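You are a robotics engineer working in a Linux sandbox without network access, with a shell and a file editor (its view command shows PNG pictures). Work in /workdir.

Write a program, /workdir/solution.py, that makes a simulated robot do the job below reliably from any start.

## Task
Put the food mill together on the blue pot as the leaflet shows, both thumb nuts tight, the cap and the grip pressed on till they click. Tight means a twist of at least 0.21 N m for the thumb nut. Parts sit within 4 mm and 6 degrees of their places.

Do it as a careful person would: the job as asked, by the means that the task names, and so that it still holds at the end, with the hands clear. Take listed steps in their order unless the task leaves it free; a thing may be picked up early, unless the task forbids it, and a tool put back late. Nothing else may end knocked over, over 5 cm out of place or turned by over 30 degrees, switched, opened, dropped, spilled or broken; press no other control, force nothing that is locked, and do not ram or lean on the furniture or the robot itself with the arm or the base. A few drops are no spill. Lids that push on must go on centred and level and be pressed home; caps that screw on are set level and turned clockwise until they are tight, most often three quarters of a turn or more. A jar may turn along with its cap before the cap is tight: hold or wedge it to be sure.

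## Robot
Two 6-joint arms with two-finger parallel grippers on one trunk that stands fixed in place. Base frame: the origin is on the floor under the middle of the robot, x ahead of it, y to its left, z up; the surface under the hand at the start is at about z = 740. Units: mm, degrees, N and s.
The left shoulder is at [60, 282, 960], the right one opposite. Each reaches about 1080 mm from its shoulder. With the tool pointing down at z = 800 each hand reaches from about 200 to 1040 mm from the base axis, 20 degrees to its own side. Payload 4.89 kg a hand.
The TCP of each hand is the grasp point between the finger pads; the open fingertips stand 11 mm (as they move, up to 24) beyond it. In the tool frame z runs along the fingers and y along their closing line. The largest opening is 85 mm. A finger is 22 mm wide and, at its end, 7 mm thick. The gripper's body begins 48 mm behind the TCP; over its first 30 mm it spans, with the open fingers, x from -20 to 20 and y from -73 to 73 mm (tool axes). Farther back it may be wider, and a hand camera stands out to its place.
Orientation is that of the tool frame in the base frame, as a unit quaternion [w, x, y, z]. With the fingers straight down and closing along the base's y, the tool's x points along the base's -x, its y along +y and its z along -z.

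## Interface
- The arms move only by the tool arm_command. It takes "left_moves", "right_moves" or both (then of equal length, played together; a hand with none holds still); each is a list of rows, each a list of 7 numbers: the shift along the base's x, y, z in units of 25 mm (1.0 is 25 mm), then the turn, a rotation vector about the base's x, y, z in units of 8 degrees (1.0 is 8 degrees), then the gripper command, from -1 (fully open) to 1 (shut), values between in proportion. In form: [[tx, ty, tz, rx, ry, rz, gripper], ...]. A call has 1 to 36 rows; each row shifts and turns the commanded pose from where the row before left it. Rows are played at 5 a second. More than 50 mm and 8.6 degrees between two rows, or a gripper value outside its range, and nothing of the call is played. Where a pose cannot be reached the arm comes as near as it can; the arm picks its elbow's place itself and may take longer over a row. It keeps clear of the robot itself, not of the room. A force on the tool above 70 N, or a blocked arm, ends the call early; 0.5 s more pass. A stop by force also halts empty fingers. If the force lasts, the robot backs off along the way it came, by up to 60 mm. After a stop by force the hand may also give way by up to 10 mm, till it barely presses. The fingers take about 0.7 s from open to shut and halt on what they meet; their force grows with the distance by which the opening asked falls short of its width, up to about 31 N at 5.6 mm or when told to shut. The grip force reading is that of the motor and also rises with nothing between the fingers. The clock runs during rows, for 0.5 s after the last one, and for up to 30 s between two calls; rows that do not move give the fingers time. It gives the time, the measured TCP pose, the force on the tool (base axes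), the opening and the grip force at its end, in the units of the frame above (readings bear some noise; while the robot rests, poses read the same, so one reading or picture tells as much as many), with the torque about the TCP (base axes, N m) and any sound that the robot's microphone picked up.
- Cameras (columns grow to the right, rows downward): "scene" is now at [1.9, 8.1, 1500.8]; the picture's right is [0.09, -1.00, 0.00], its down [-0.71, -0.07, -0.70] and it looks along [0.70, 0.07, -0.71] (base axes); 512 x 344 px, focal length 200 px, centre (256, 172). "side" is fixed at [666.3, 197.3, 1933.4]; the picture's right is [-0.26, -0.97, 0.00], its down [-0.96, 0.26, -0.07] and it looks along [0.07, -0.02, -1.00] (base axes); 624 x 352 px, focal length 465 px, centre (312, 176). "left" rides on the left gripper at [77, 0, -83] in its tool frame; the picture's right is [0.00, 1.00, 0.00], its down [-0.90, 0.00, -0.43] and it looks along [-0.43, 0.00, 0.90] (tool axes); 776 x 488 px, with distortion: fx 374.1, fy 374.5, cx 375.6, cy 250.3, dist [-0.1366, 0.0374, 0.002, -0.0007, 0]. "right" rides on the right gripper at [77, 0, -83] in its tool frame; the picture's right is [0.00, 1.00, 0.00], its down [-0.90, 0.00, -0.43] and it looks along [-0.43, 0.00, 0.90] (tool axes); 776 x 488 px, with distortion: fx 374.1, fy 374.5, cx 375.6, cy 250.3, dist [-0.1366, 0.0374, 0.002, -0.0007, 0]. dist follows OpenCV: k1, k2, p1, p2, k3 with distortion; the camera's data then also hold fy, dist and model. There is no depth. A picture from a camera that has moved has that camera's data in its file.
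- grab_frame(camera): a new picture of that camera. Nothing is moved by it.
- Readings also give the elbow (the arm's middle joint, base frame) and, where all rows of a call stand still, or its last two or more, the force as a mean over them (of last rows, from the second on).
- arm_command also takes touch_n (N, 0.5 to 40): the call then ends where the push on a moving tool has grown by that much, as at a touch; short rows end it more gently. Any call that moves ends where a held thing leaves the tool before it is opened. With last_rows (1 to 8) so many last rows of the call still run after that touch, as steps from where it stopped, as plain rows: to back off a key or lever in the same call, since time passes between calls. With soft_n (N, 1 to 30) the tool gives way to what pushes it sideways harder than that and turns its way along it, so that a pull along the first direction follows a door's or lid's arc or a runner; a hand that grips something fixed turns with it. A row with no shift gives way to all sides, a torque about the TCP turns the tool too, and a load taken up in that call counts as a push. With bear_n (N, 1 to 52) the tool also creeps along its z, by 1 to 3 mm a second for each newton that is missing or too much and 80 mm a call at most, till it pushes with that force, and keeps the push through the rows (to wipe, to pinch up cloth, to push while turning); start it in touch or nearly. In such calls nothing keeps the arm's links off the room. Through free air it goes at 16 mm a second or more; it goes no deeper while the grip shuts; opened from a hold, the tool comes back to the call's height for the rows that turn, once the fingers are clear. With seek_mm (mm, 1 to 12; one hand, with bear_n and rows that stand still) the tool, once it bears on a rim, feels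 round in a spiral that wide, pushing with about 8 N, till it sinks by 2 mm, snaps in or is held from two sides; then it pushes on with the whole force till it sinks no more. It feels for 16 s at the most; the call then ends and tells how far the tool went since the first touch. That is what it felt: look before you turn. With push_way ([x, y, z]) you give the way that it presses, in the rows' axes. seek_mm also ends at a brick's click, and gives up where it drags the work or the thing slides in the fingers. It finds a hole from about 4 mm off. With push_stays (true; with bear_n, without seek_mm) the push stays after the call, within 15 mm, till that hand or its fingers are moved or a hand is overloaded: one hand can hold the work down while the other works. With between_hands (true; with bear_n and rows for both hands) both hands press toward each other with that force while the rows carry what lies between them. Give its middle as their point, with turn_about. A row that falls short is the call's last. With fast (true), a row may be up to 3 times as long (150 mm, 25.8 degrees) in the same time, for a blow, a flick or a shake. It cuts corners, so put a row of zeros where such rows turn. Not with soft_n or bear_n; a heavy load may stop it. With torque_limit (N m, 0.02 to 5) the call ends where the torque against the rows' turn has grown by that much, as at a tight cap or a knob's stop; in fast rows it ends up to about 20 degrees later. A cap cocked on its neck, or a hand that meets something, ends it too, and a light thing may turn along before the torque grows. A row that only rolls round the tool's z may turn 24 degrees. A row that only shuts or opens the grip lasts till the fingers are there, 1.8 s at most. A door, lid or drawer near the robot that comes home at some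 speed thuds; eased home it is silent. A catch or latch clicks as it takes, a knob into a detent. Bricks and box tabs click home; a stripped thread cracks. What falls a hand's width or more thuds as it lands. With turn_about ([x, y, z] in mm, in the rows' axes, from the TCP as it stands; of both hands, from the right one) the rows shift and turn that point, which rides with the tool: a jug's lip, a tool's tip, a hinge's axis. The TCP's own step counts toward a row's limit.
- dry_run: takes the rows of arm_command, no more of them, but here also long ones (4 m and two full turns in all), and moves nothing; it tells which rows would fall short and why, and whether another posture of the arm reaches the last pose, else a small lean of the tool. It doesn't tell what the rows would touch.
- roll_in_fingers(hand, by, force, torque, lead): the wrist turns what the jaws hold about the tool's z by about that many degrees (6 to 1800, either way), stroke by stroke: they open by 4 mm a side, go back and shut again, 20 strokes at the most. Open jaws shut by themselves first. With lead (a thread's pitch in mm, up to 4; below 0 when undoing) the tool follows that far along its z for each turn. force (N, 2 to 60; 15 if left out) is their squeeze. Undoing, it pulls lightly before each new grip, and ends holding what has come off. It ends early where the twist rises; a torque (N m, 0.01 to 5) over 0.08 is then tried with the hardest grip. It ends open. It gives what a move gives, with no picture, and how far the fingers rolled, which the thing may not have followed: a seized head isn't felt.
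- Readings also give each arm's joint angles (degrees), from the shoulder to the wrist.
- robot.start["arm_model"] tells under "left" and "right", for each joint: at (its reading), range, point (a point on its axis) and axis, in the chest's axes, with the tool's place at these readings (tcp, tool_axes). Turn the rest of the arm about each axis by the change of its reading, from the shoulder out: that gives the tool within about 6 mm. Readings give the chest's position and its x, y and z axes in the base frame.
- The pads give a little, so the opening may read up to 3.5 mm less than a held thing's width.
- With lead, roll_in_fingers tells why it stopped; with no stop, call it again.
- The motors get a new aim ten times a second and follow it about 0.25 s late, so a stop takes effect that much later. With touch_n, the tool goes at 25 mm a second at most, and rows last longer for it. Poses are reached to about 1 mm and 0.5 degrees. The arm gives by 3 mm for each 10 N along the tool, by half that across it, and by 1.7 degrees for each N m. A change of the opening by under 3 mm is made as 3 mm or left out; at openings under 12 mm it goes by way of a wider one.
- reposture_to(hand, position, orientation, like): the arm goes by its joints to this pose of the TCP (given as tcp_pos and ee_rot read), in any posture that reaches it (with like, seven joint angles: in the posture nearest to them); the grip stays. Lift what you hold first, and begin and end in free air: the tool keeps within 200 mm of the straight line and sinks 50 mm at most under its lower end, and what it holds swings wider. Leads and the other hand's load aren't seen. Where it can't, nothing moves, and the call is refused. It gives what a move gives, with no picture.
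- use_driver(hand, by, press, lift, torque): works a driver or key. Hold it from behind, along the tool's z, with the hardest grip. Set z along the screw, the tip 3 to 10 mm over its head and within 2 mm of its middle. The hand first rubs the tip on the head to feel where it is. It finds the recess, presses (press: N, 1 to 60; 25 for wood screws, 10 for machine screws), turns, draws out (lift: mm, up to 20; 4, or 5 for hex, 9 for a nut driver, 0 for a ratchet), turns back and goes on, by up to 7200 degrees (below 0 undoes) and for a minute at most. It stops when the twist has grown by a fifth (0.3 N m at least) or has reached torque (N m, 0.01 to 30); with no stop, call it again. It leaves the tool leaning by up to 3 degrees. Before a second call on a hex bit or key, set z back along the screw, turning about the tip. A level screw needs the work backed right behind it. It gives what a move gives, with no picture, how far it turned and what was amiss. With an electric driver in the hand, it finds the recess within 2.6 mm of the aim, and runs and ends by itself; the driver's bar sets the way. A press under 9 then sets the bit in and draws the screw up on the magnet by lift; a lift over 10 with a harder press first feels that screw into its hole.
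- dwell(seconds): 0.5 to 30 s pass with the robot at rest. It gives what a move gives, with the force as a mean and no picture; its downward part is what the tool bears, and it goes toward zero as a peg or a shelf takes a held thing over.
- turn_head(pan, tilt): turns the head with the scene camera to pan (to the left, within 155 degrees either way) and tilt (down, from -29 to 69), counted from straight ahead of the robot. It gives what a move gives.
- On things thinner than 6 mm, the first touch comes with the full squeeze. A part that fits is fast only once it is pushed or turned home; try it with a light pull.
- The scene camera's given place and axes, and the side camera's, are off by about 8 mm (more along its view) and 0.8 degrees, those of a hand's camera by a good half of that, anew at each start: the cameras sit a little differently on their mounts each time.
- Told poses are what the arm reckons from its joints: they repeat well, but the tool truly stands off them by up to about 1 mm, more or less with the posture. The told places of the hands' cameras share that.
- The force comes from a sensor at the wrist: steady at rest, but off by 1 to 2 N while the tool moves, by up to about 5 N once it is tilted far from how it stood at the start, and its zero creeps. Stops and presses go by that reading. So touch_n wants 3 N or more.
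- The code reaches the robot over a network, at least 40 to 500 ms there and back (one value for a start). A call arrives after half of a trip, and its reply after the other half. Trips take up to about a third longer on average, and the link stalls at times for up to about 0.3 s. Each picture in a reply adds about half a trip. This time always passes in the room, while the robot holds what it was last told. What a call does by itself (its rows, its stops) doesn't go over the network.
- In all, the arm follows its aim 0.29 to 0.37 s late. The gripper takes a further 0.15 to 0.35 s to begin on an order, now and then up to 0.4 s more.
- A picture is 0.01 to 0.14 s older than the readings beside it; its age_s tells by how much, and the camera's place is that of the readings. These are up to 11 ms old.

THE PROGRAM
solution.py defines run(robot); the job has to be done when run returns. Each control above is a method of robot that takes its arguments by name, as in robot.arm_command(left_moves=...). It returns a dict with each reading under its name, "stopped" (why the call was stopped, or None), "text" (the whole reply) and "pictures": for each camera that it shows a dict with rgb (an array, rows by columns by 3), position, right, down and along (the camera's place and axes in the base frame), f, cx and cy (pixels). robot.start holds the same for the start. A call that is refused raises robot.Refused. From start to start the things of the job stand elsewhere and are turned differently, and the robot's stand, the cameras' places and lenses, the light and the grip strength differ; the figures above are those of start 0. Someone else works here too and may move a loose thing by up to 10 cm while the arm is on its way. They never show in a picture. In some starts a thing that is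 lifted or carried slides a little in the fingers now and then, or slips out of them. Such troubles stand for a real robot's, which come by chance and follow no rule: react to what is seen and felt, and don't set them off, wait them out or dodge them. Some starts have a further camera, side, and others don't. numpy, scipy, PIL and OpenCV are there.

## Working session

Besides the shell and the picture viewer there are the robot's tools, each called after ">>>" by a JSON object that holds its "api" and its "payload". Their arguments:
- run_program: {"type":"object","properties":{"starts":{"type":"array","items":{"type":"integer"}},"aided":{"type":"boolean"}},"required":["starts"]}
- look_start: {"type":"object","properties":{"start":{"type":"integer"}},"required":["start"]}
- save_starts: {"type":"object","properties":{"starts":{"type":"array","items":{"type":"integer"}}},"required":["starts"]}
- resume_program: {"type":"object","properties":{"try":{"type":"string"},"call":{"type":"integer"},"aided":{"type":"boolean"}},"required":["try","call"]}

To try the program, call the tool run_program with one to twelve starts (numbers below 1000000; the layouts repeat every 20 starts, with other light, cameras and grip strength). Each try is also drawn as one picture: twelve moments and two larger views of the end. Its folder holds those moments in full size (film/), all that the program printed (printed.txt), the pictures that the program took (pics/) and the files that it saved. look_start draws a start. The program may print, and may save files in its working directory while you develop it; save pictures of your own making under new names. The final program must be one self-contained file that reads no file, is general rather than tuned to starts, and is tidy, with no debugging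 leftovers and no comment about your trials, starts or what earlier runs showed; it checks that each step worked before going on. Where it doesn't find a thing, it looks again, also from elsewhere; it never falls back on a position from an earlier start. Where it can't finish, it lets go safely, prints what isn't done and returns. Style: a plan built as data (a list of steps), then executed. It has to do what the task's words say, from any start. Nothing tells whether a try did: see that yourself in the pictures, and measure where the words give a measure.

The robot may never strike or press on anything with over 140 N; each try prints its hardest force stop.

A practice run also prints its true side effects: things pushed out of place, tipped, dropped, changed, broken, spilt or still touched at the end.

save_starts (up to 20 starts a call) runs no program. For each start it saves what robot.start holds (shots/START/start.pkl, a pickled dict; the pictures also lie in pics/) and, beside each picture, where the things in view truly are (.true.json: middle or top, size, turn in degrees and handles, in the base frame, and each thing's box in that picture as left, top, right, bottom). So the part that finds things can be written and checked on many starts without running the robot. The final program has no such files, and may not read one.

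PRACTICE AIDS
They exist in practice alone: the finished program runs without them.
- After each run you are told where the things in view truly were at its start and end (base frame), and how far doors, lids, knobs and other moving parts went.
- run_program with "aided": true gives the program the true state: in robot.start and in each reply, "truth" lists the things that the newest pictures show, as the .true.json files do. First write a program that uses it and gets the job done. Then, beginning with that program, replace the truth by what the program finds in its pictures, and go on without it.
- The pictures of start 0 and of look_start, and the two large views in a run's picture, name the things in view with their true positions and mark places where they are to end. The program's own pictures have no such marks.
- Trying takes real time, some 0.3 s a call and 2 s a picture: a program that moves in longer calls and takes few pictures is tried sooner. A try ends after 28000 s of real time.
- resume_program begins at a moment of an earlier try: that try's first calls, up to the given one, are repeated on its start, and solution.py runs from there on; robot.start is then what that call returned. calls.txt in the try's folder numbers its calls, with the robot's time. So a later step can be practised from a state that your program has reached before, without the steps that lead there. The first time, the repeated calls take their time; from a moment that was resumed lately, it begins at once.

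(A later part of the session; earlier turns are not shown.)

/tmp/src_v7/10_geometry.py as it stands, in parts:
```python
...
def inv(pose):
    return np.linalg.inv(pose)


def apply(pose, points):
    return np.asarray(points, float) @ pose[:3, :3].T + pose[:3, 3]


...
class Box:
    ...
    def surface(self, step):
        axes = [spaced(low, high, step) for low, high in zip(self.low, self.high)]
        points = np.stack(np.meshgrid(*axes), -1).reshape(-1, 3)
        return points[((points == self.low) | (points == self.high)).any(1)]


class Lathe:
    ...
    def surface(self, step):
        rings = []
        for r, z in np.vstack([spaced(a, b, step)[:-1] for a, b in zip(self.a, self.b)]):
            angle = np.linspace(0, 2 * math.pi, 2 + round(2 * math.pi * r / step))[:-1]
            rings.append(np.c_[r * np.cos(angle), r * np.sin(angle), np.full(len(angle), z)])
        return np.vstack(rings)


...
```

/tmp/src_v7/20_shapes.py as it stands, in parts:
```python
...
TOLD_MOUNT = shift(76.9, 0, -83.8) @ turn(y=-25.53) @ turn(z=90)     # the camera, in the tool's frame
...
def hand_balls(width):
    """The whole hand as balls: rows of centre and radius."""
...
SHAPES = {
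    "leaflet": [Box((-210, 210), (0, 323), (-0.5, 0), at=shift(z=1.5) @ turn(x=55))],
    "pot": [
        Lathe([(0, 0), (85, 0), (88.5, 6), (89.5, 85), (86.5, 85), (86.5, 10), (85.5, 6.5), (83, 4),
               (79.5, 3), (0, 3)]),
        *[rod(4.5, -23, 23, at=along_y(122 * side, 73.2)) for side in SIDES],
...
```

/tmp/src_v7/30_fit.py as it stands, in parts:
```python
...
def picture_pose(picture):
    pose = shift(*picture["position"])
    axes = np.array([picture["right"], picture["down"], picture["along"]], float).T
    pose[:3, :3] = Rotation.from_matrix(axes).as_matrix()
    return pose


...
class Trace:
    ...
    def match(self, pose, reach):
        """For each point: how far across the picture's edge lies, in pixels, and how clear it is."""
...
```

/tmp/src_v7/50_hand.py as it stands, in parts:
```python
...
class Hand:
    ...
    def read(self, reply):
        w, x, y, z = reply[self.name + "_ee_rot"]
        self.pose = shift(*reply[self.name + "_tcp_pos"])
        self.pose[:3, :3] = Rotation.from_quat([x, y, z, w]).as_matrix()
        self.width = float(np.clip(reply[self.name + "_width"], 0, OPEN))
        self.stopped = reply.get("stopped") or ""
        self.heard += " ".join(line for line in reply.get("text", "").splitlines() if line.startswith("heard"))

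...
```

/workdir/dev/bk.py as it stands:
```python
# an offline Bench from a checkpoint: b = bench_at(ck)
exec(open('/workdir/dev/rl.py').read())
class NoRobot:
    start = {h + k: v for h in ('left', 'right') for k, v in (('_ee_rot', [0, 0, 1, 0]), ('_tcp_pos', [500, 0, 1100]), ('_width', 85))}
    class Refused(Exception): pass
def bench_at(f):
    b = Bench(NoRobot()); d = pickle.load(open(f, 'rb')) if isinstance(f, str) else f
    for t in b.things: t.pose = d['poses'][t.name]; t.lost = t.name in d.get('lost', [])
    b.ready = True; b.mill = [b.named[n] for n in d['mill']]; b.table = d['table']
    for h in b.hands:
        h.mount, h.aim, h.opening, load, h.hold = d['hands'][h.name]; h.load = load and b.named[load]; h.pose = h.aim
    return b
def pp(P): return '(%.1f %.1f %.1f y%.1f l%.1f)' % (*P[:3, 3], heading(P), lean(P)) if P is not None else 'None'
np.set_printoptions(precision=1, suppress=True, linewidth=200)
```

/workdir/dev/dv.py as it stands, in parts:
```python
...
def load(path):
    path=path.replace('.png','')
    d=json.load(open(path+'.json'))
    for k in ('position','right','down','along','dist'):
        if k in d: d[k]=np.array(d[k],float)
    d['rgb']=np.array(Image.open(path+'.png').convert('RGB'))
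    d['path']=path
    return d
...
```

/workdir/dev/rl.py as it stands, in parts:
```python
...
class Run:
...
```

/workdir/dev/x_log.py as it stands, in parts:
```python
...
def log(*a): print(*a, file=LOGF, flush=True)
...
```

View /workdir/pics/m.png

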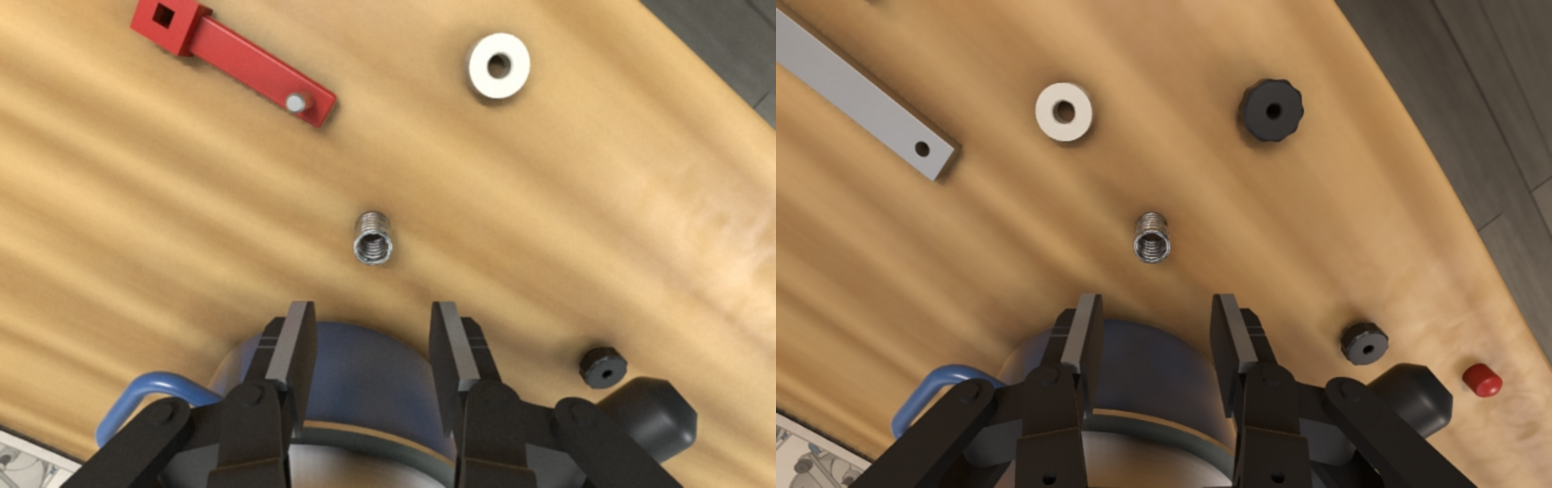

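```bash
cd /workdir; export OMP_NUM_THREADS=1 OPENBLAS_NUM_THREADS=1; grep -h -B1 -A14 "met something at the spring" runs/024_start800[46]/log.txt | grep "touch_n=6" | cut -c1-170; grep -B8 -A1 "met something" runs/019_start3016/log.txt | cut -c1-170 | grep -E "look|touch|=="; python3 - <<'EOF'
exec(open('/workdir/dev/bk.py').read())
# all approaches: where do the bowl's rim / handle lie in the tool frame at the end, when near the hand?
rows=[]
for d in sorted(glob.glob('/workdir/runs/02[0134]_*')+glob.glob('/workdir/runs/019_*')):
    R=Run(d); L=open(d+'/log.txt').read().split('\n')
    for i,l in enumerate(L):
        m=re.match(r'(\d+) t\d+ +([lr]) .*touch_n=6 -> \[(.*?)\].* w ([0-9.]+)(.*)',l)
        if not m: continue
        n=int(m[1]); k=max(x for x in R.looks if x<n)
        if n-k>2: continue
        st=pickle.load(open([f for f in R.cks if int(f.split('_')[-1][:-4])<=n][-1],'rb'))
        if 'bowl' not in st['mill']: continue
        P=json.load(open(R.looks[k][0][:-3]+'json')); tool=picture_pose(P)@inv(TOLD_MOUNT); tool[:3,3]=[float(x) for x in m[3].split()]
        if tool[2,3]>830: continue
        B=st['poses']['bowl']; hb=hand_balls(round(float(m[4])))
        out=[]
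        for sol in (SHAPES['bowl'][:5],SHAPES['bowl'][5:]):
            pts=apply(inv(tool)@B,surface(sol,3.0)); dd=np.linalg.norm(pts[:,None]-hb[None,:,:3],axis=2)-hb[:,3]; j=dd.min(1).argmin(); out.append((dd.min(),pts[j]))
        if min(o[0] for o in out)<17: print(d[-4:],n,R.tag[k][10:22],'w',m[4],'TOUCH' if 'TOUCH' in m[5] else '-','rim %.0f'%out[0][0],out[0][1].round(),'handle %.0f'%out[1][0],out[1][1].round())
EOF
```

```text
128 t332  l 11 [ 1  0 -55] touch_n=6 -> [735.9 149.1 786.1] F [-0.6 -0.3  1.5] T 0.08 -0.11 0.01 w 38.8 row 11: TOUCH
133 t340  l 11 [ 2  0 -55] touch_n=6 -> [735.9 149.  780.4] F [-1.   0.4 -0.7] T -0.05 -0.15 0.01 w 38.8 
178 t470  l 12 [ 1  0 -55] touch_n=6 -> [719.9  73.6 785.2] F [0.1 0.1 0.3] T -0.02 -0.01 -0.02 w 39.3 row 12: TOUCH
183 t478  l 12 [ 0  0 -55] touch_n=6 -> [718.8  72.9 780.7] F [0.4 0.3 0.6] T -0.02 0.06 0.02 w 39.3 
== take spring tilt 0
== reach_for spring tilt 0
90 look left spring[640.0, 216.0, 754.0] y-60.0 t0
92 t264  l 12 [ -1  0 -56] touch_n=6 -> [639.  216.  783.5] F [0.  0.6 0.9] T -0.09 0.01 0.00 w 38.8 row 12: TOUCH
== SETBACK in reach_for : the fingers met something at the spring
== recover  
3008 194 spring tilt  w 39.1 - rim 19 [-15. -82. -86.] handle 15 [-54.  -0. -82.]
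3008 269 second nut t w 50.0 - rim 53 [-123.  -31. -104.] handle 15 [-32. -55. -92.]
3010 293 cap tilt 0 w 42.4 - rim 20 [ -87.  -18. -103.] handle 13 [-42.  47. -91.]
3011 110 spring tilt  w 39.1 - rim 16 [-50. -40. -87.] handle 21 [-52.  43. -81.]
3011 126 collar tilt  w 47.9 - rim 25 [ -71.  -42. -102.] handle 16 [  7. -84. -86.]
3012 117 collar tilt  w 48.3 - rim 42 [-117.   -2. -103.] handle 16 [-39. -53. -92.]
3012 149 first nut ti w 50.0 - rim 10 [ -67.  -22. -103.] handle 14 [ -77.   12. -101.]
3013 265 grip tilt 0 w 52.0 - rim 46 [-97.  30. -80.] handle 17 [ -1.  86. -70.]
3014 279 cap tilt 35 w 42.5 - rim 17 [  9.  84. -68.] handle 203 [ 46. 268. -72.]
3014 289 cap tilt 0 w 42.0 - rim 15 [ 20. -72. -62.] handle 179 [ 177. -178.  -88.]
3016 92 spring tilt  w 38.8 TOUCH rim 16 [-19.  76. -84.] handle 11 [-47. -29. -81.]
3016 97 spring tilt  w 38.8 - rim 24 [-59.  44. -89.] handle 4 [-35. -36. -84.]
3017 239 first nut ti w 49.9 - rim 5 [ -62.   16. -104.] handle 10 [  1.  78. -86.]
3017 266 second nut t w 50.4 - rim 33 [-106.    8. -103.] handle 8 [-19.  58. -84.]
3018 284 second nut t w 49.9 - rim 10 [ -39.   45. -103.] handle 22 [ 10.  90. -87.]
3019 173 first nut ti w 50.0 - rim 16 [ -40.   52. -103.] handle 24 [ 19.  86. -88.]
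4001 130 collar tilt  w 48.0 - rim 47 [-118.  -25. -103.] handle 8 [-28. -49. -92.]
4002 160 collar tilt  w 47.9 - rim 26 [ -79.  -39. -102.] handle 6 [ -65.    7. -100.]
4003 136 spring tilt  w 39.1 - rim 18 [-17.  77. -57.] handle 13 [-50.  -8. -79.]
4003 195 collar tilt  w 48.1 - rim 49 [-121.   24. -103.] handle 13 [-32.  53. -91.]
4003 286 second nut t w 50.4 - rim 55 [-125.   29. -103.] handle 6 [ -59.  -16. -102.]
4003 333 crank tilt 0 w 44.1 - rim 7 [ -72.    3. -103.] handle 38 [-25.  99. -88.]
4004 143 spring tilt  w 38.9 - rim 21 [-49. -52. -88.] handle 12 [-46.  35. -82.]
4005 102 spring tilt  w 39.2 - rim 67 [-78. -87. -87.] handle 13 [-52.  -3. -81.]
4005 119 collar tilt  w 48.4 - rim 13 [-17. -74. -63.] handle 13 [ 76. -38. -90.]
4006 121 spring tilt  w 39.5 - rim 13 [-55.  -7. -88.] handle 15 [-17.  78. -76.]
4006 145 spring tilt  w 44.1 - rim 44 [-58. -55. -30.] handle 7 [-41.  29. -81.]
4006 329 second nut t w 50.2 - rim 64 [-127.  -49. -103.] handle 13 [-34. -52. -92.]
4007 137 collar tilt  w 48.1 - rim 16 [ -77.   24. -103.] handle 18 [ -79.  -20. -100.]
4008 181 spring tilt  w 39.2 - rim 26 [-25. -81. -89.] handle 15 [-52.  27. -82.]
4008 205 spring tilt  w 28.4 - rim -0 [ -7. -63. -67.] handle 10 [-44.  31. -80.]
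4009 184 spring tilt  w 39.5 - rim 16 [-77.  18. -99.] handle 107 [-36. 169. -88.]
4009 318 second nut t w 49.8 - rim 9 [ -67.   19. -103.] handle 11 [ -71.  -14. -100.]
4010 71 disc tilt 0 w 32.3 - rim 3 [-43. -29. -95.] handle 105 [-176.   31.  -90.]
4010 96 disc tilt 0 w 32.7 - rim 9 [ 42.  43. -97.] handle 97 [181.  63. -88.]
4011 152 spring tilt  w 39.1 - rim 16 [-51. -39. -88.] handle 22 [-54.  44. -82.]
5000 313 grip tilt 59 w 50.9 - rim 12 [  61.  -35. -134.] handle 66 [ -26. -132.  -78.]
5001 108 collar tilt  w 48.3 - rim 47 [-119.  -23. -102.] handle 7 [-29. -47. -92.]
5002 119 collar tilt  w 48.3 - rim 19 [ -84.  -22. -103.] handle 15 [-46.  46. -91.]
5002 256 crank tilt 0 w 44.5 - rim 68 [-113.   72. -105.] handle 10 [ -5.  75. -87.]
5003 159 first nut ti w 49.9 - rim 54 [-125.   27. -104.] handle 6 [ -59.  -17. -102.]
5003 233 crank tilt 0 w 44.1 - rim 11 [ -77.    3. -102.] handle 40 [-27. 101. -88.]
5012 179 first nut ti w 50.3 - rim 12 [ -66.  -24. -103.] handle 12 [ -76.   10. -100.]
5012 320 cap tilt 38 w 38.1 - rim 11 [ 12.  64. -37.] handle 50 [115.  15. -25.]
5013 146 collar tilt  w 48.5 - rim 16 [ -43.   50. -104.] handle 28 [ 15.  93. -89.]
5016 92 spring tilt  w 38.8 - rim 17 [-19.  76. -85.] handle 14 [-49. -28. -80.]
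5017 251 second nut t w 49.9 - rim 8 [ -39.   42. -103.] handle 12 [ 13.  77. -86.]
7001 110 collar tilt  w 48.4 - rim 45 [-117.  -24. -103.] handle 6 [-27. -47. -93.]
7012 146 collar tilt  w 48.5 - rim 44 [-118.   -1. -102.] handle 16 [-40. -52. -92.]
7012 205 second nut t w 50.0 - rim 13 [ -40.   49. -103.] handle 10 [ 11.  75. -86.]
7013 277 cap tilt 45 w 42.2 - rim 41 [-61.  24. -22.] handle 12 [-34. -52. -92.]
7014 147 first nut ti w 50.4 - rim 12 [ 87.  17. -57.] handle 6 [ 75. -18. -63.]
7015 181 first nut ti w 49.9 - rim 32 [-105.    8. -103.] handle 7 [-17.  57. -84.]
7016 101 spring tilt  w 39.7 - rim 19 [-19.  78. -86.] handle 15 [-51. -28. -80.]
7016 120 spring tilt  w 39.7 - rim 14 [-16.  75. -85.] handle 14 [-52.  -4. -80.]
7017 228 second nut t w 49.5 - rim 8 [ -37.   43. -104.] handle 26 [  7.  95. -87.]
7017 306 grip tilt 0 w 51.1 - rim 14 [-44. -39. -79.] handle 91 [-112.   85.  -70.]
7017 327 cap tilt 0 w 42.5 - rim 70 [-125.  -60. -102.] handle 13 [-27. -54. -91.]
7018 120 spring tilt  w 38.8 - rim 17 [-65.   4. -88.] handle 16 [-12.  83. -77.]
8001 108 collar tilt  w 48.4 - rim 47 [-117.   24. -103.] handle 4 [-43. -28. -92.]
8003 297 crank tilt 0 w 44.5 - rim 10 [ -75.    3. -102.] handle 42 [-28. 102. -87.]
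8004 128 spring tilt  w 38.8 TOUCH rim 13 [-50. -25. -83.] handle 12 [-15.  75. -71.]
8004 133 spring tilt  w 38.8 - rim 4 [-38. -37. -88.] handle 22 [-70.  14. -86.]
8005 120 collar tilt  w 48.0 - rim 16 [-16. -78. -62.] handle 11 [ 70. -35. -90.]
8006 178 spring tilt  w 39.3 TOUCH rim 12 [-49. -27. -84.] handle 12 [-16.  74. -71.]
8006 183 spring tilt  w 39.3 - rim 4 [-38. -37. -88.] handle 22 [-70.  14. -86.]
8007 208 collar tilt  w 48.0 - rim 21 [-23. -79. -62.] handle 16 [ 16. -79. -86.]
8009 151 collar tilt  w 48.3 - rim 26 [ -98.   -7. -103.] handle 8 [-33.  47. -94.]
8009 171 collar tilt  w 48.0 - rim 32 [-64. -48. -82.] handle 17 [-46.  44. -80.]
8009 209 collar tilt  w 44.2 - rim 5 [-13. -31.  23.] handle 51 [107. -52. -41.]
8009 418 cap tilt 0 w 42.2 - rim 47 [-118.   23. -102.] handle 15 [-52. -37. -92.]
8011 200 spring tilt  w 39.1 - rim 15 [-51. -38. -88.] handle 18 [-51.  40. -81.]
```

```bash
cd /workdir; ls; ls src dev; wc -l src/*
```

```text
dev
pics
runs
shots
solution.py
src
start0
dev:
base0.py
bk.py
build.sh
cal.pkl
cal.py
det.py
dims.pkl
dims.py
dv.py
ed.py
endchk.py
ends.py
epi.py
ev.sh
hem.py
ld.py
lg.sh
mk.py
mont.py
plot.py
r8.py
rl.py
sec.sh
shapes_param.py
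simplan.py
slips.py
tables.pkl
x_chaos.py
x_collect.py
x_log.py
x_run.py
x_t1.py
x_t2.py

src:
00_head.py
10_geometry.py
20_shapes.py
30_fit.py
40_find.py
50_hand.py
60_plan.py
70_work.py
80_run.py
     8 src/00_head.py
   276 src/10_geometry.py
    98 src/20_shapes.py
   274 src/30_fit.py
   239 src/40_find.py
   159 src/50_hand.py
   326 src/60_plan.py
   606 src/70_work.py
    56 src/80_run.py
  2042 total
```

```bash
cd /workdir; cat src/70_work.py
```

```text
# ----------------------------------------------------------------------------------------------
# The work at the table
# ----------------------------------------------------------------------------------------------

class Seat(NamedTuple):
    """Where a part belongs, and three heights above that place."""
    onto: str
    place: np.ndarray   # in the frame of the part that it goes onto
    rest: float         # where its weight alone leaves it
    entry: float        # where it first meets the mill
    clear: float        # from where the camera sees past it
    droop: float = 0.0  # by how many degrees its far end hangs until the cap holds it


SEATS = {
    "bowl": Seat("pot", shift(z=48.5), 0, 36, 55),
    "disc": Seat("bowl", shift(z=3.5), 0, 8, 90),
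    "sweeper": Seat("disc", shift(z=2.8), 0, 20, 90),
    "spring": Seat("sweeper", shift(z=34.2), 0, 83, 97),
    "collar": Seat("sweeper", shift(z=62.2), 0, 55, 72),
    "bar": Seat("bowl", shift(z=80), 0, 44, 58),
    "first nut": Seat("bowl", shift(-110, 0, 90), 6.3, 11, 33),
    "second nut": Seat("bowl", shift(110, 0, 90), 6.3, 11, 33),
    "crank": Seat("sweeper", shift(z=90.2), 0.6, 26, 43, droop=4.6),
    "grip": Seat("crank", shift(70, 0, 9.3), 2, 27, 46),
    "cap": Seat("sweeper", shift(z=106.6), 1.4, 11, 31),
}
SURVEY = (      # x, y, z and yaw of the left hand; the right hand takes the mirror image
    (570, 420, 1100, 0), (770, 480, 1100, 25), (770, 230, 1090, -25), (590, 170, 1100, 0))
SECOND_SURVEY = ((680, 560, 1040, 40), (800, 380, 1040, 70), (720, 150, 1040, -70), (540, 260, 1040, -30))
AREA = (440, -560), (1150, 900)
TWIST, PITCH = 0.32, 1.0    # to what torque the nuts are tightened, in N m, and their thread
PUSHES = (8, 15, 22, 30, 38, 45, 52)    # the forces with which a click is tried for, in N


class Bench:
    """The two hands, what they know of the things, and what they can do with them."""

    def __init__(self, robot):
        self.robot = robot
        self.left, self.right = self.hands = [Hand(robot, "left"), Hand(robot, "right")]
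        self.named = {name: Thing(name) for name in ("leaflet", "pot", *SEATS)}
        self.things = list(self.named.values())
        self.pot, self.bowl = self.named["pot"], self.named["bowl"]
        self.mill = [self.pot]      # what has been put together so far
        self.ready = False          # whether it stands within reach, with room around it
        self.table = None           # the sides of an area that is surely on the table

    @property
    def base(self):
        """The part by which the mill is known in pictures: the pot, until the bowl covers it."""
        return self.mill[:2][-1]

    def nearest(self, pose):
        return self.left if pose[1, 3] > 0 else self.right

    def inside(self, pose):
        """How far a pose is within the area that is surely on the table."""
        return -(self.table @ [*pose[:2, 3], 1]).max()

    def of_kind(self, *kinds):
        return [thing for thing in self.things if thing.kind in kinds]

    def loose(self):
        return [thing for thing in self.things[1:] if thing not in self.mill]

    def coming(self):
        """The part that goes on next."""
        return next((self.named[name] for name in SEATS if self.named[name] not in self.mill), None)

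    def seat(self, part):
        return self.named[SEATS[part.name].onto].pose @ SEATS[part.name].place

    def settled(self, part):
        """Where a part lies when it has just been put on."""
        return self.seat(part) @ shift(z=SEATS[part.name].rest) @ turn(y=SEATS[part.name].droop)

    def move_part(self, part, pose):
        """Notes a new pose of a part of the mill; what sits on it goes along."""
        for rider in self.mill[1:]:
            if SEATS[rider.name].onto == part.name:
                self.move_part(rider, pose @ inv(part.pose) @ rider.pose)
        part.pose = pose

    # Looking

    def tour(self, stations):
        """Pictures of the whole table from high above it."""
        views = []
        for hand in self.hands:
            for x, y, z, yaw in stations:
                self.travel(hand, tool_at(x, y * hand.side, z, yaw * hand.side), OPEN)
                views.append(hand.look())
        return views

    def circle(self, hand, pose, yaws, back=0.0, height=1000.0):
        """Pictures of a place from several sides."""
        views = []
        for yaw in yaws:
            station = np.array([tool_at(*pose[:2, 3], height, yaw) @ shift(back)])
            self.travel(hand, self.space().over(hand, station, hand_balls(OPEN), CLEARANCE)[0], OPEN)
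            views.append(hand.look())
        return views

    def survey(self):
        """Finds all things, and how the cameras sit."""
        views, leaflet = [], self.named["leaflet"]
        for stations in (SURVEY, SECOND_SURVEY):
            views += self.tour(stations)
            for hand in self.hands:
                seat_camera(hand, [view for view in views if view.hand is hand])
            for thing in self.things:
                thing.pose, thing.lost = None, True
            Chart(views, *AREA, 4.0).find(self.of_kind("pot", "bowl", "bar"), self.things)
            calibrate(self.hands, views, leaflet.others(self.things), (10, 6, 4, 2.5, 1.5))
            coarse = Chart(views, AREA[0], np.add(AREA[1], 250), 8.0)
            coarse.find_leaflet(leaflet)
            self.table = coarse.table_sides(25.0)
            for cell, size in ((3.0, 60), (2.0, 0)):
                wanted = [thing for thing in self.things[1:] if thing.lost and thing.span > size]
                Chart(views, *AREA, cell).find(wanted, self.things, every_rest=stations is SECOND_SURVEY)
            calibrate(self.hands, views, leaflet.others(self.things), (2.5, 1.5))
            if not (missing := [thing.name for thing in self.things if thing.lost]):
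                return
        raise Setback("not found: " + ", ".join(missing))

    def searches(self, place):
        """More and more pictures, each time with the area that they cover: around a place at first."""
        views = self.circle(self.nearest(place), place, (-60, 0, 60))
        yield views, (place[:2, 3] - 240, place[:2, 3] + 240)
        for stations in (SURVEY, SECOND_SURVEY):
            views = views + self.tour(stations)
            yield views, AREA

    def find_mill(self):
        base, before = self.base, self.base.pose
        base.rests = [shift(z=before[2, 3])]
        for views, area in self.searches(before):
            Chart(views, *area, 2.0).find([base], [self.named["leaflet"], *self.loose()])
            if not base.lost:
                change, base.pose = base.pose @ inv(before), before
                return self.move_part(self.pot, change @ self.pot.pose)
        raise Setback(f"the {base.name} is nowhere to be seen")

    def puzzles(self, views):
        """The views, less what the things that are not lost account for."""
        return [view.without([thing for thing in self.things[1:] if not thing.lost]) for view in views]

    def recheck(self, place, views):
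        """Sees whether the loose parts around a place still lie where they did."""
        for part in self.loose():
            if not part.lost and apart(part.pose, place) < 90 + part.size:
                part.lost = part.sighting(part.pose, views, self.things)[0] < SURE

    def clues(self, part):
        """Poses at which a lost part may lie, the likelier first, and how far off each may be."""
        last, tried = part.pose, []
        vessels = [shift(*(vessel.pose[:3, 3] - apply(last, part.middle))) @ last for vessel in (self.pot, self.bowl)
                   if vessel is not part and (vessel is self.base or vessel not in self.mill)]
        for stage, (views, area) in enumerate(self.searches(last)):
            if stage == 0:
                self.recheck(last, views)
            sightings = Chart(self.puzzles(views), *area, 2.0).sightings([part], self.things, True, by_colour=0.3)
            clues = [(merit, pose, 20) for merit, pose, _ in sightings[:3] if self.inside(pose) > -45]
            clues += [(0.4, last, 60)] if part.size > 50 else []
            clues += [(0.39 if apart(inside, last) < 130 else 0.15 + 0.1 * stage, inside, 100) for inside in vessels]
            for merit, pose, reach in sorted(clues, key=lambda clue: -clue[0]):
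                if merit > 0.2 and all(apart(pose, other) > 20 or reach > far for other, far in tried):
                    tried.append((pose, reach))
                    yield pose, reach

    def examine(self, part, guess, reach):
        """Looks from close by for a part that rests on the table or else on other things.
        Returns the merit of the best match, and the pose."""
        middle = apply(guess, part.middle)
        yaws, back = ((-110, -37, 37, 110), 15) if reach > 80 else ((-75, 0, 75), 60)
        views = self.puzzles(self.circle(self.nearest(guess), shift(*middle), yaws, back, 890 + part.size))
        return part.make_out(guess, reach, views, self.things)

    def look_for(self, part):
        """Finds a lost part: in its seat, on the table, or in the pot or the bowl."""
        last = part.pose
        part.searches += 1
        if part is self.coming() and apart(last, self.seat(part)) < 60:
            self.admit(part, self.puzzles(self.inspect()))
        if part.lost:
            part.pose = last
            matches = (self.examine(part, *clue) for clue in self.clues(part))
            pose = next((pose for merit, pose in matches if merit > 0.4), None)
            if pose is None:
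                raise Setback(f"the {part.name} is nowhere to be seen")
            part.pose, part.lost = pose, False
            part.false_alarms += apart(last, pose) < 8

    def take_stock(self):
        """Looks for the loose parts that are lost, but not yet for those that a wide one may cover."""
        for part in self.loose():
            covers = [other for other in self.loose() if other.span > 100 and not other.lost]
            if part.lost and all(apart(cover.pose, part.pose) > cover.span for cover in covers):
                self.look_for(part)

    def confirm(self, thing, view):
        """Refines the place of a thing from a close view."""
        merit, pose = thing.sighting(thing.pose, [view], self.things)
        if merit < UNMOVED.get(thing.kind, 0.4) * 0.75 ** thing.false_alarms or apart(pose, thing.pose) > 12:
            thing.lost = True
            raise Setback(f"the {thing.name} is not where it was")
        self.move_part(thing, pose)

    def look_at_load(self, hand, view):
        """Measures how the load sits in the fingers: as it was taken, unless it clearly has slid."""
        load, pose = hand.load, view.tool @ hand.hold
        if load.kind in RIMS:
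            about, slacks = shift(*view.tool[:3, 3]), [(1, 1, 1, 1.5, 1.5, 3), (3, 3, 3, 4, 4, 6)]
        else:
            about = view.tool
            slacks = [(0.5, 0.3, 0.7, 0.3, 0.5, 0.3), (1.5, 0.3, 3, 0.5, 3, 1), (4, 0.3, 5, 0.5, 8, 1)]
        fits = [fit(load.solids, pose, [view], slack, about=about) for slack in slacks]
        pose, support = fits[np.argmax([support - 0.08 * k for k, (_, support) in enumerate(fits)])]
        if support < 0.45:
            raise Setback(f"the {load.name} has shifted in the fingers")
        hand.hold = inv(view.tool) @ pose

    def follow(self, part, views, slack, screens=(), yaws=(0,)):
        """Refits a part of the mill, which may have turned by about one of the `yaws`."""
        screens = [*part.screens(self.things, part.pose), *screens]
        fits = [fit(part.solids, part.pose @ turn(z=yaw), views, slack, screens) for yaw in yaws]
        pose, support = max(fits, key=lambda pair: pair[1])
        if support < SURE:
            self.base.lost, self.ready = True, False
            raise Setback(f"the {part.name} is not where it was")
        self.move_part(part, pose)

    def inspect(self, yaws=(-55, 55), back=70):
        """Two views of the mill, in which the bowl is found anew."""
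        views = self.circle(self.left, self.pot.pose, yaws, back)
        if self.bowl in self.mill:
            self.follow(self.bowl, views, (3, 3, 0.5, 0, 0, 3))
        return views

    def sits(self, part, views, due):
        """Does a part lie at the pose that is due? Wherever it is seen near it, that is noted."""
        slack = (1.5, 1.5, 3, 1.5, 1.5, 3 * (part.kind in SYMMETRY))
        merit, pose = part.sighting(due, views, self.things, slack)
        miss, part.lost = offset(due, pose), merit < 0.45
        right = not part.lost and miss[2] < 3.2 and (np.abs(miss) < (4.5, 4.5, 5.5, 4, 4, 6)).all()
        self.move_part(part, nudged(due, miss * (1, 1, 0, 0, 0, 1)) if right else pose)
        return right

    def admit(self, part, views):
        """Counts a part to the mill if it sits in its place, fast or not yet, and only then."""
        self.mill = [other for other in self.mill if other is not part]
        if self.sits(part, views, self.settled(part)) or self.sits(part, views, self.seat(part)):
            self.mill.append(part)

    # Moving

    def space(self, *without):
        return Space([(thing, thing.pose) for thing in self.things
                      if thing not in without and thing.pose is not None])

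    def travel(self, hand, goal, opening=None, clearance=CLEARANCE):
        """Takes a hand through free air, once the other one is out of its way."""
        for other in self.hands:
            if other is not hand and apart(other.aim, other.home) > 20:
                self.go(other, other.home)
        hand.opening = hand.opening if opening is None else opening
        self.go(hand, goal, clearance)

    def go(self, hand, goal, clearance=CLEARANCE):
        path = self.space(hand.load).way(hand, goal, clearance)
        if path is None:
            raise Setback("no clear way")
        hand.play(path)
        if np.linalg.norm(offset(hand.pose, goal)[:3]) > 12:
            hand.aim = hand.pose
            raise Setback(f"the {hand.name} arm falls short")

    def holds(self, thing, change):
        """The left hand's grasps on a part of the mill that serve before and after a change of its
        pose, the best first."""
        space = self.space(thing) if thing.kind in RIMS else self.space(thing, *self.of_kind("bowl", "bar", "crank"))
        grasps = grasps_of(thing, pinches=BUILT_IN.get(thing.kind))
        rated = [(min(merit, space.comfort(hand, change @ thing.pose @ grasp.tool, grasp)), grasp)
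                 for merit, hand, grasp in space.takes(thing.pose, grasps, [self.left])]
        return [grasp for merit, grasp in sorted(rated, key=lambda pair: -pair[0]) if merit > 0]

    def best_grasp(self, thing, change=np.eye(4)):
        for grasp in self.holds(thing, change):
            return grasp
        raise Setback(f"no hold on the {thing.name}")

    def reach_for(self, thing, hand, grasp):
        """Brings the open fingers around a thing."""
        tool = thing.pose @ grasp.tool
        hand.snags.append(tool)
        self.travel(hand, hand.drawn_in(tool @ HOVER), grasp.opening)
        self.confirm(thing, hand.look())
        tool = thing.pose @ grasp.tool
        hand.move(hand.drawn_in(tool @ shift(z=-55)))
        hand.aim = hand.pose
        if hand.move(tool, pace=5, touch_n=6):
            raise Setback(f"the fingers met something at the {thing.name}")
        hand.snags.pop()

    def close_on(self, thing, hand, grasp):
        self.reach_for(thing, hand, grasp)
        hand.set_fingers(0.0)
        if abs(hand.width - grasp.width + 1) > 4 or hand.width < 1.0:
            hand.snags.append(hand.aim)
            thing.lost = thing not in self.mill
            raise Setback(f"the fingers missed the {thing.name}")

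    def take(self, thing, hand, grasp):
        self.close_on(thing, hand, grasp)
        hand.load, hand.hold = thing, inv(grasp.tool)
        if thing.berth is None or thing.on_table():
            thing.berth = thing.pose
        thing.pose = thing.berth

    def back_off(self, hand):
        hand.move(hand.drawn_in(hand.aim @ HOVER), pace=15)
        hand.aim = hand.pose

    def let_go(self, hand):
        hand.load = None
        hand.set_fingers(min(round(hand.width) + 18.0, OPEN))
        self.back_off(hand)

    def set_down(self, hand, goal, clearance=CLEARANCE):
        """Lowers the load onto the table at a pose, and lets go of it."""
        tool = goal @ inv(hand.hold)
        self.travel(hand, hand.drawn_in(raised(tool, clearance)), clearance=clearance)
        hand.feel_to(raised(tool, -5), near=12)
        hand.load.pose = goal
        self.let_go(hand)

    def ferry(self, thing, carry):
        self.take(thing, carry.hand, carry.grasp)
        self.set_down(carry.hand, carry.goal)

    def rescue(self, thing, carry):
        """Gets a thing out of an awkward place and leaves it to settle on the table."""
        hand = carry.hand
        self.take(thing, hand, carry.grasp)
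        thing.pose = thing.berth = carry.goal
        if hand.move(hand.drawn_in(hand.aim @ HOVER), pace=5, touch_n=12):
            hand.snags.append(hand.aim)
            hand.load, thing.lost, thing.pose = None, True, hand.pose @ hand.hold
            raise Setback(f"the {thing.name} is caught")
        self.set_down(hand, carry.goal)
        thing.lost = True
        self.look_for(thing)

    def drag(self, thing, change, ease=0.0):
        """Slides the mill by one of its parts. A pull upward by `ease` mm takes weight off it."""
        hand, grasp = self.left, self.best_grasp(thing, change)
        self.close_on(thing, hand, grasp)
        start = hand.aim = hand.pose
        along = (inv(thing.pose @ grasp.tool) @ start)[0, 3]
        end = change @ thing.pose @ grasp.tool @ shift(along)
        path = between(raised(start, ease), raised(end, ease), 4.0, inv(grasp.tool))
        hand.play([raised(start, ease), *path, path[-1], end])
        for _ in range(5):
            if apart(hand.pose, end) > 0.5:
                hand.play([shift(*0.7 * offset(hand.pose, end)[:2]) @ hand.aim])
        self.let_go(hand)

    def recover(self):
        """Empties the hands and takes them up. A load goes back to where it came from."""
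        for hand in self.hands:
            if hand.load is not None:
                hand.load.lost = True
                self.set_down(hand, hand.load.pose, clearance=55.0)
            elif hand.opening == 0 and hand.width > 1:
                self.let_go(hand)
            elif hand.pose[2, 3] < 990:
                self.back_off(hand)

    # Getting ready

    def planned(self, change):
        """Where the parts of the mill will be after a change of the pot's pose."""
        poses = {part.name: change @ part.pose for part in self.mill}
        for name, seat in SEATS.items():
            poses.setdefault(name, poses[seat.onto] @ seat.place)
        return poses

    def router(self, part, change=np.eye(4)):
        poses = self.planned(change)
        standing = [(other, other.pose) for other in part.others(self.things)]
        coming = [(other, poses[other.name]) for other in (self.pot, self.bowl) if other is not part]
        seats = [poses[part.name] @ turn(z=yaw) for yaw in range(0, 360, SYMMETRY.get(part.kind, 30))]
        return Router(part, self.hands, Space(standing), Space(standing + coming), self.table, seats,
                      SEATS[part.name].clear)

    def within_reach(self):
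        """The least change of the pot's pose after which the left hand reaches every seat."""
        fixed = self.space(*self.mill, *[part for part in self.loose() if part.kind not in ("bowl", "sweeper")])
        holds = {name: shift(z=seat.clear) @ grasps_of(self.named[name])[0].tool
                 for name, seat in SEATS.items() if name != "bowl"}
        steps = itertools.product(range(-150, 151, 10), range(-150, 151, 10), range(-20, 21, 10))
        for x, y, yaw in sorted(steps, key=lambda step: math.hypot(step[0], step[1], 1.2 * step[2])):
            change = nudged(self.pot.pose, np.array([x, y, 0, 0, 0, yaw])) @ inv(self.pot.pose)
            poses = self.planned(change)
            spare = STRETCH - self.left.stretch([poses[name] @ tool for name, tool in holds.items()]).max()
            if spare > (10 if x or y or yaw else 4):
                mill = np.vstack([apply(poses[thing.name], thing.cloud) for thing in (self.pot, self.bowl)])
                if fixed.tree.query(mill)[0].min() > 10:
                    return change
        raise Setback("no place for the pot within reach")

    def put_aside(self, part, change=np.eye(4)):
        """Takes a part to a free spot; if it is hemmed in, its nearest neighbour instead."""
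        around = Space([(part, part.pose)])
        near = {other: around.room(apply(other.pose, other.cloud)) for other in self.loose() if other is not part}
        for thing in [part, *sorted((other for other in near if near[other] < 50), key=near.get)]:
            if thing.lost:
                self.look_for(thing)
            router = self.router(thing, change)
            if route := router.shortest(least_stops=1):
                return self.ferry(thing, route[0])
            if carry := router.rescue():
                return self.rescue(thing, carry)
        self.draw_back(part)
        raise Setback(f"the {part.name} is hemmed in")

    def draw_back(self, part):
        """Slides the mill away from a part on the table that lies too close to it to be taken."""
        mill = np.vstack([apply(thing.pose, thing.cloud[::3]) for thing in self.mill[:2]])
        around, others = Space([(part, part.pose)]), self.space(*self.mill).tree
        if around.room(mill) > 60 or part.foot(part.pose) > TABLE + 10:
            return
        least = min(8, others.query(mill)[0].min() - 2)
        for step in sorted(np.mgrid[-200:201:20, -200:201:20, 0:1].reshape(3, -1).T, key=np.linalg.norm):
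            if (around.room(mill + step) > 70 and self.inside(shift(*step) @ self.pot.pose) > 90
                    and all(others.query(mill + way)[0].min() > least for way in spaced(0 * step, step, 10))
                    and self.holds(self.base, shift(*step))):
                return self.slide_mill(shift(*step))

    def slide_mill(self, change):
        self.ready = False
        self.drag(self.base, change)
        self.move_part(self.pot, change @ self.pot.pose)
        self.base.lost = True

    def make_room(self):
        """Takes parts aside that the mill would cover or shut in, and draws the pot within reach."""
        for _ in range(5):
            if self.base.lost:
                self.find_mill()
            if self.base is self.pot and self.pot.pose[0, 1] < 0:       # its y points away from the robot
                self.pot.pose = self.pot.pose @ turn(z=180)
            change = self.within_reach()
            site = self.planned(change)
            mill = Space([(self.pot, pose) for pose in between(site["pot"], self.pot.pose, 15.0)]
                         + [(self.pot, site["pot"]), (self.bowl, site["bowl"])])
            for part, _ in itertools.product(self.loose(), range(2)):
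                self.take_stock()
                room = mill.room(apply(part.pose, part.cloud)) if part not in (self.bowl, *self.mill) else 100
                if room < 15 or room < 60 and not self.router(part, change).straight(part.pose):
                    self.put_aside(part, change)
            if np.allclose(change, np.eye(4)):
                self.ready = True
                return
            self.slide_mill(change)
        raise Setback("the pot does not come within reach")

    # Putting together

    def bring(self, part):
        """Fetches a part, over stops on the table if need be, to above its seat."""
        for _ in range(6):
            route = self.router(part).shortest()
            if route is None:
                self.put_aside(part)
            elif len(route) > 1:
                self.ferry(part, route[0])
            else:
                hand, grasp, seat = route[0]
                self.take(part, hand, grasp)
                self.travel(hand, seat @ shift(z=SEATS[part.name].clear) @ grasp.tool)
                same = inv(seat) @ self.seat(part)      # a turn that leaves the part as it is
                hand.hold = hand.hold @ same
                part.pose = part.berth = part.berth @ same
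                return
        raise Setback(f"no way to bring the {part.name} to its place")

    def line_up(self, part):
        """Looks at the load and at the mill. Returns the pose of the tool with the load seated."""
        hand, guide = self.left, self.named[SEATS[part.name].onto]
        view = hand.look()
        self.look_at_load(hand, view)
        held = [(part.solids, view.tool @ hand.hold)]
        self.follow(self.base, [view], (3, 3, 0.5, 0, 0, 1.5), held)
        if guide is not self.base:
            self.follow(guide, [view], (0.7, 0.7, 0, 0.3, 0.3, 2 * (guide.kind in SYMMETRY)), held)
        return self.seat(part) @ inv(hand.hold)

    def lower(self, part):
        """Lowers the load till it rests; where it lands on a rim, it feels for the hole."""
        hand, seat, tool = self.left, SEATS[part.name], self.line_up(part)
        axis, well_on = self.seat(part)[:3, 2], seat.rest + min((seat.entry - seat.rest) / 2, 7)
        hand.move(shift(*axis * (seat.entry + 6)) @ tool, pace=5, touch_n=8)
        hand.aim, goal = hand.pose, shift(*axis * (seat.rest - 3)) @ tool
        for _ in range(3):
            hand.move(goal, pace=2, touch_n=5)
            if offset(tool, hand.aim)[:3] @ axis < well_on:
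                return
            hand.play([hand.aim] * 2, bear_n=8, seek_mm=4)
            goal = shift(*axis * min(offset(hand.aim, goal)[:3] @ axis, -1)) @ hand.aim
        raise Setback(f"the {part.name} does not go on")

    def place(self, name):
        """Puts a part on, unless it is in its place already, and sees that it sits there."""
        part = self.named[name]
        if not self.ready:
            self.make_room()
        if part.lost:
            self.mill = [other for other in self.mill if other is not part]
            self.look_for(part)
        self.take_stock()
        if part not in self.mill:
            self.bring(part)
            self.left.heard = ""
            self.lower(part)
            part.pose, part.lost = self.settled(part), True
            self.let_go(self.left)
            self.admit(part, self.inspect())
        if part not in self.mill:
            raise Setback(f"the {name} does not sit right")

    def tighten(self, name):
        nut, hand = self.named[name], self.left
        self.place(name)
        self.reach_for(nut, hand, self.best_grasp(nut))
        for _ in range(5):
            hand.read(self.robot.roll_in_fingers(hand=hand.name, by=1800, torque=TWIST, lead=PITCH))
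            hand.aim, hand.opening = hand.pose, hand.width
            if hand.stopped:
                break
        tight = "twist" in hand.stopped
        self.back_off(hand)
        views = self.inspect()
        if not (tight and self.sits(nut, views, self.seat(nut))):
            self.admit(nut, views)
            raise Setback(f"the {name} does not get tight")

    def press(self, name):
        """Pushes on a part with the shut fingers, harder and harder, until it clicks."""
        part, hand = self.named[name], self.left
        self.place(name)
        top = apply(part.pose, [0, 0, part.cloud[:, 2].max()])
        tool = raised(tool_at(*top), tip_reach(0.0))
        self.travel(hand, raised(tool, 20), 0.0)
        hand.aim = hand.pose
        hand.feel_to(raised(tool, -6), near=12)
        for force in PUSHES:
            hand.play([hand.aim] * 6, bear_n=force)
            if clicked := "snap" in hand.heard or "click" in hand.heard:
                break
        self.back_off(hand)
        if not clicked:
            self.admit(part, self.inspect())
            raise Setback(f"the {name} does not click")

    def true_up(self):
        """Centres the bowl on the pot, its lugs over the handles, by the bar that is fast on it."""
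        for limit in (1.0, 1.2, 1.4, 1.7, 2.0, 2.5):
            views = self.inspect((-90, 90), back=120)
            guess = shift(*offset(self.pot.pose, self.bowl.pose)[:2]) @ self.pot.pose
            screens = self.pot.screens(self.things, guess)
            self.pot.pose = fit(self.pot.solids, guess, views, (2, 2, 0, 0, 0, 3), screens)[0]
            x, y, *_, yaw = offset(self.bowl.pose, self.seat(self.bowl))
            if max(math.hypot(x, y), abs(yaw)) < limit:
                return
            goal = nudged(self.bowl.pose, np.array([x, y, 0, 0, 0, yaw]))
            self.drag(self.named["bar"], goal @ inv(self.bowl.pose), ease=2.0)
            self.move_part(self.bowl, goal)
        raise Setback("the bowl does not stay centred on the pot")

    def turn_straight(self, name):
        """Turns the sweeper by its square, so that the crank will lie along the bar."""
        part = self.named[name]
        for limit in (1.3, 1.6, 2.0, 2.5, 4.0):
            self.follow(part, self.inspect(), (0.7, 0.7, 0, 0.3, 0.3, 3), yaws=range(-30, 31, 6))
            yaw = offset(part.pose, self.seat(part))[5]
            if abs(yaw) < limit:
                return
            goal = part.pose @ turn(z=yaw)
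            self.drag(part, goal @ inv(part.pose))
            self.move_part(part, goal)
        raise Setback(f"the {name} does not turn straight")

    def look_over(self):
        """A last look at the parts on top."""
        views = self.inspect()
        for part in self.of_kind("nut", "crank", "grip", "cap"):
            if not self.sits(part, views, self.seat(part)):
                raise Setback(f"the {part.name} does not sit right")

    def stand_clear(self):
        for hand in self.hands:
            self.go(hand, hand.home)
```

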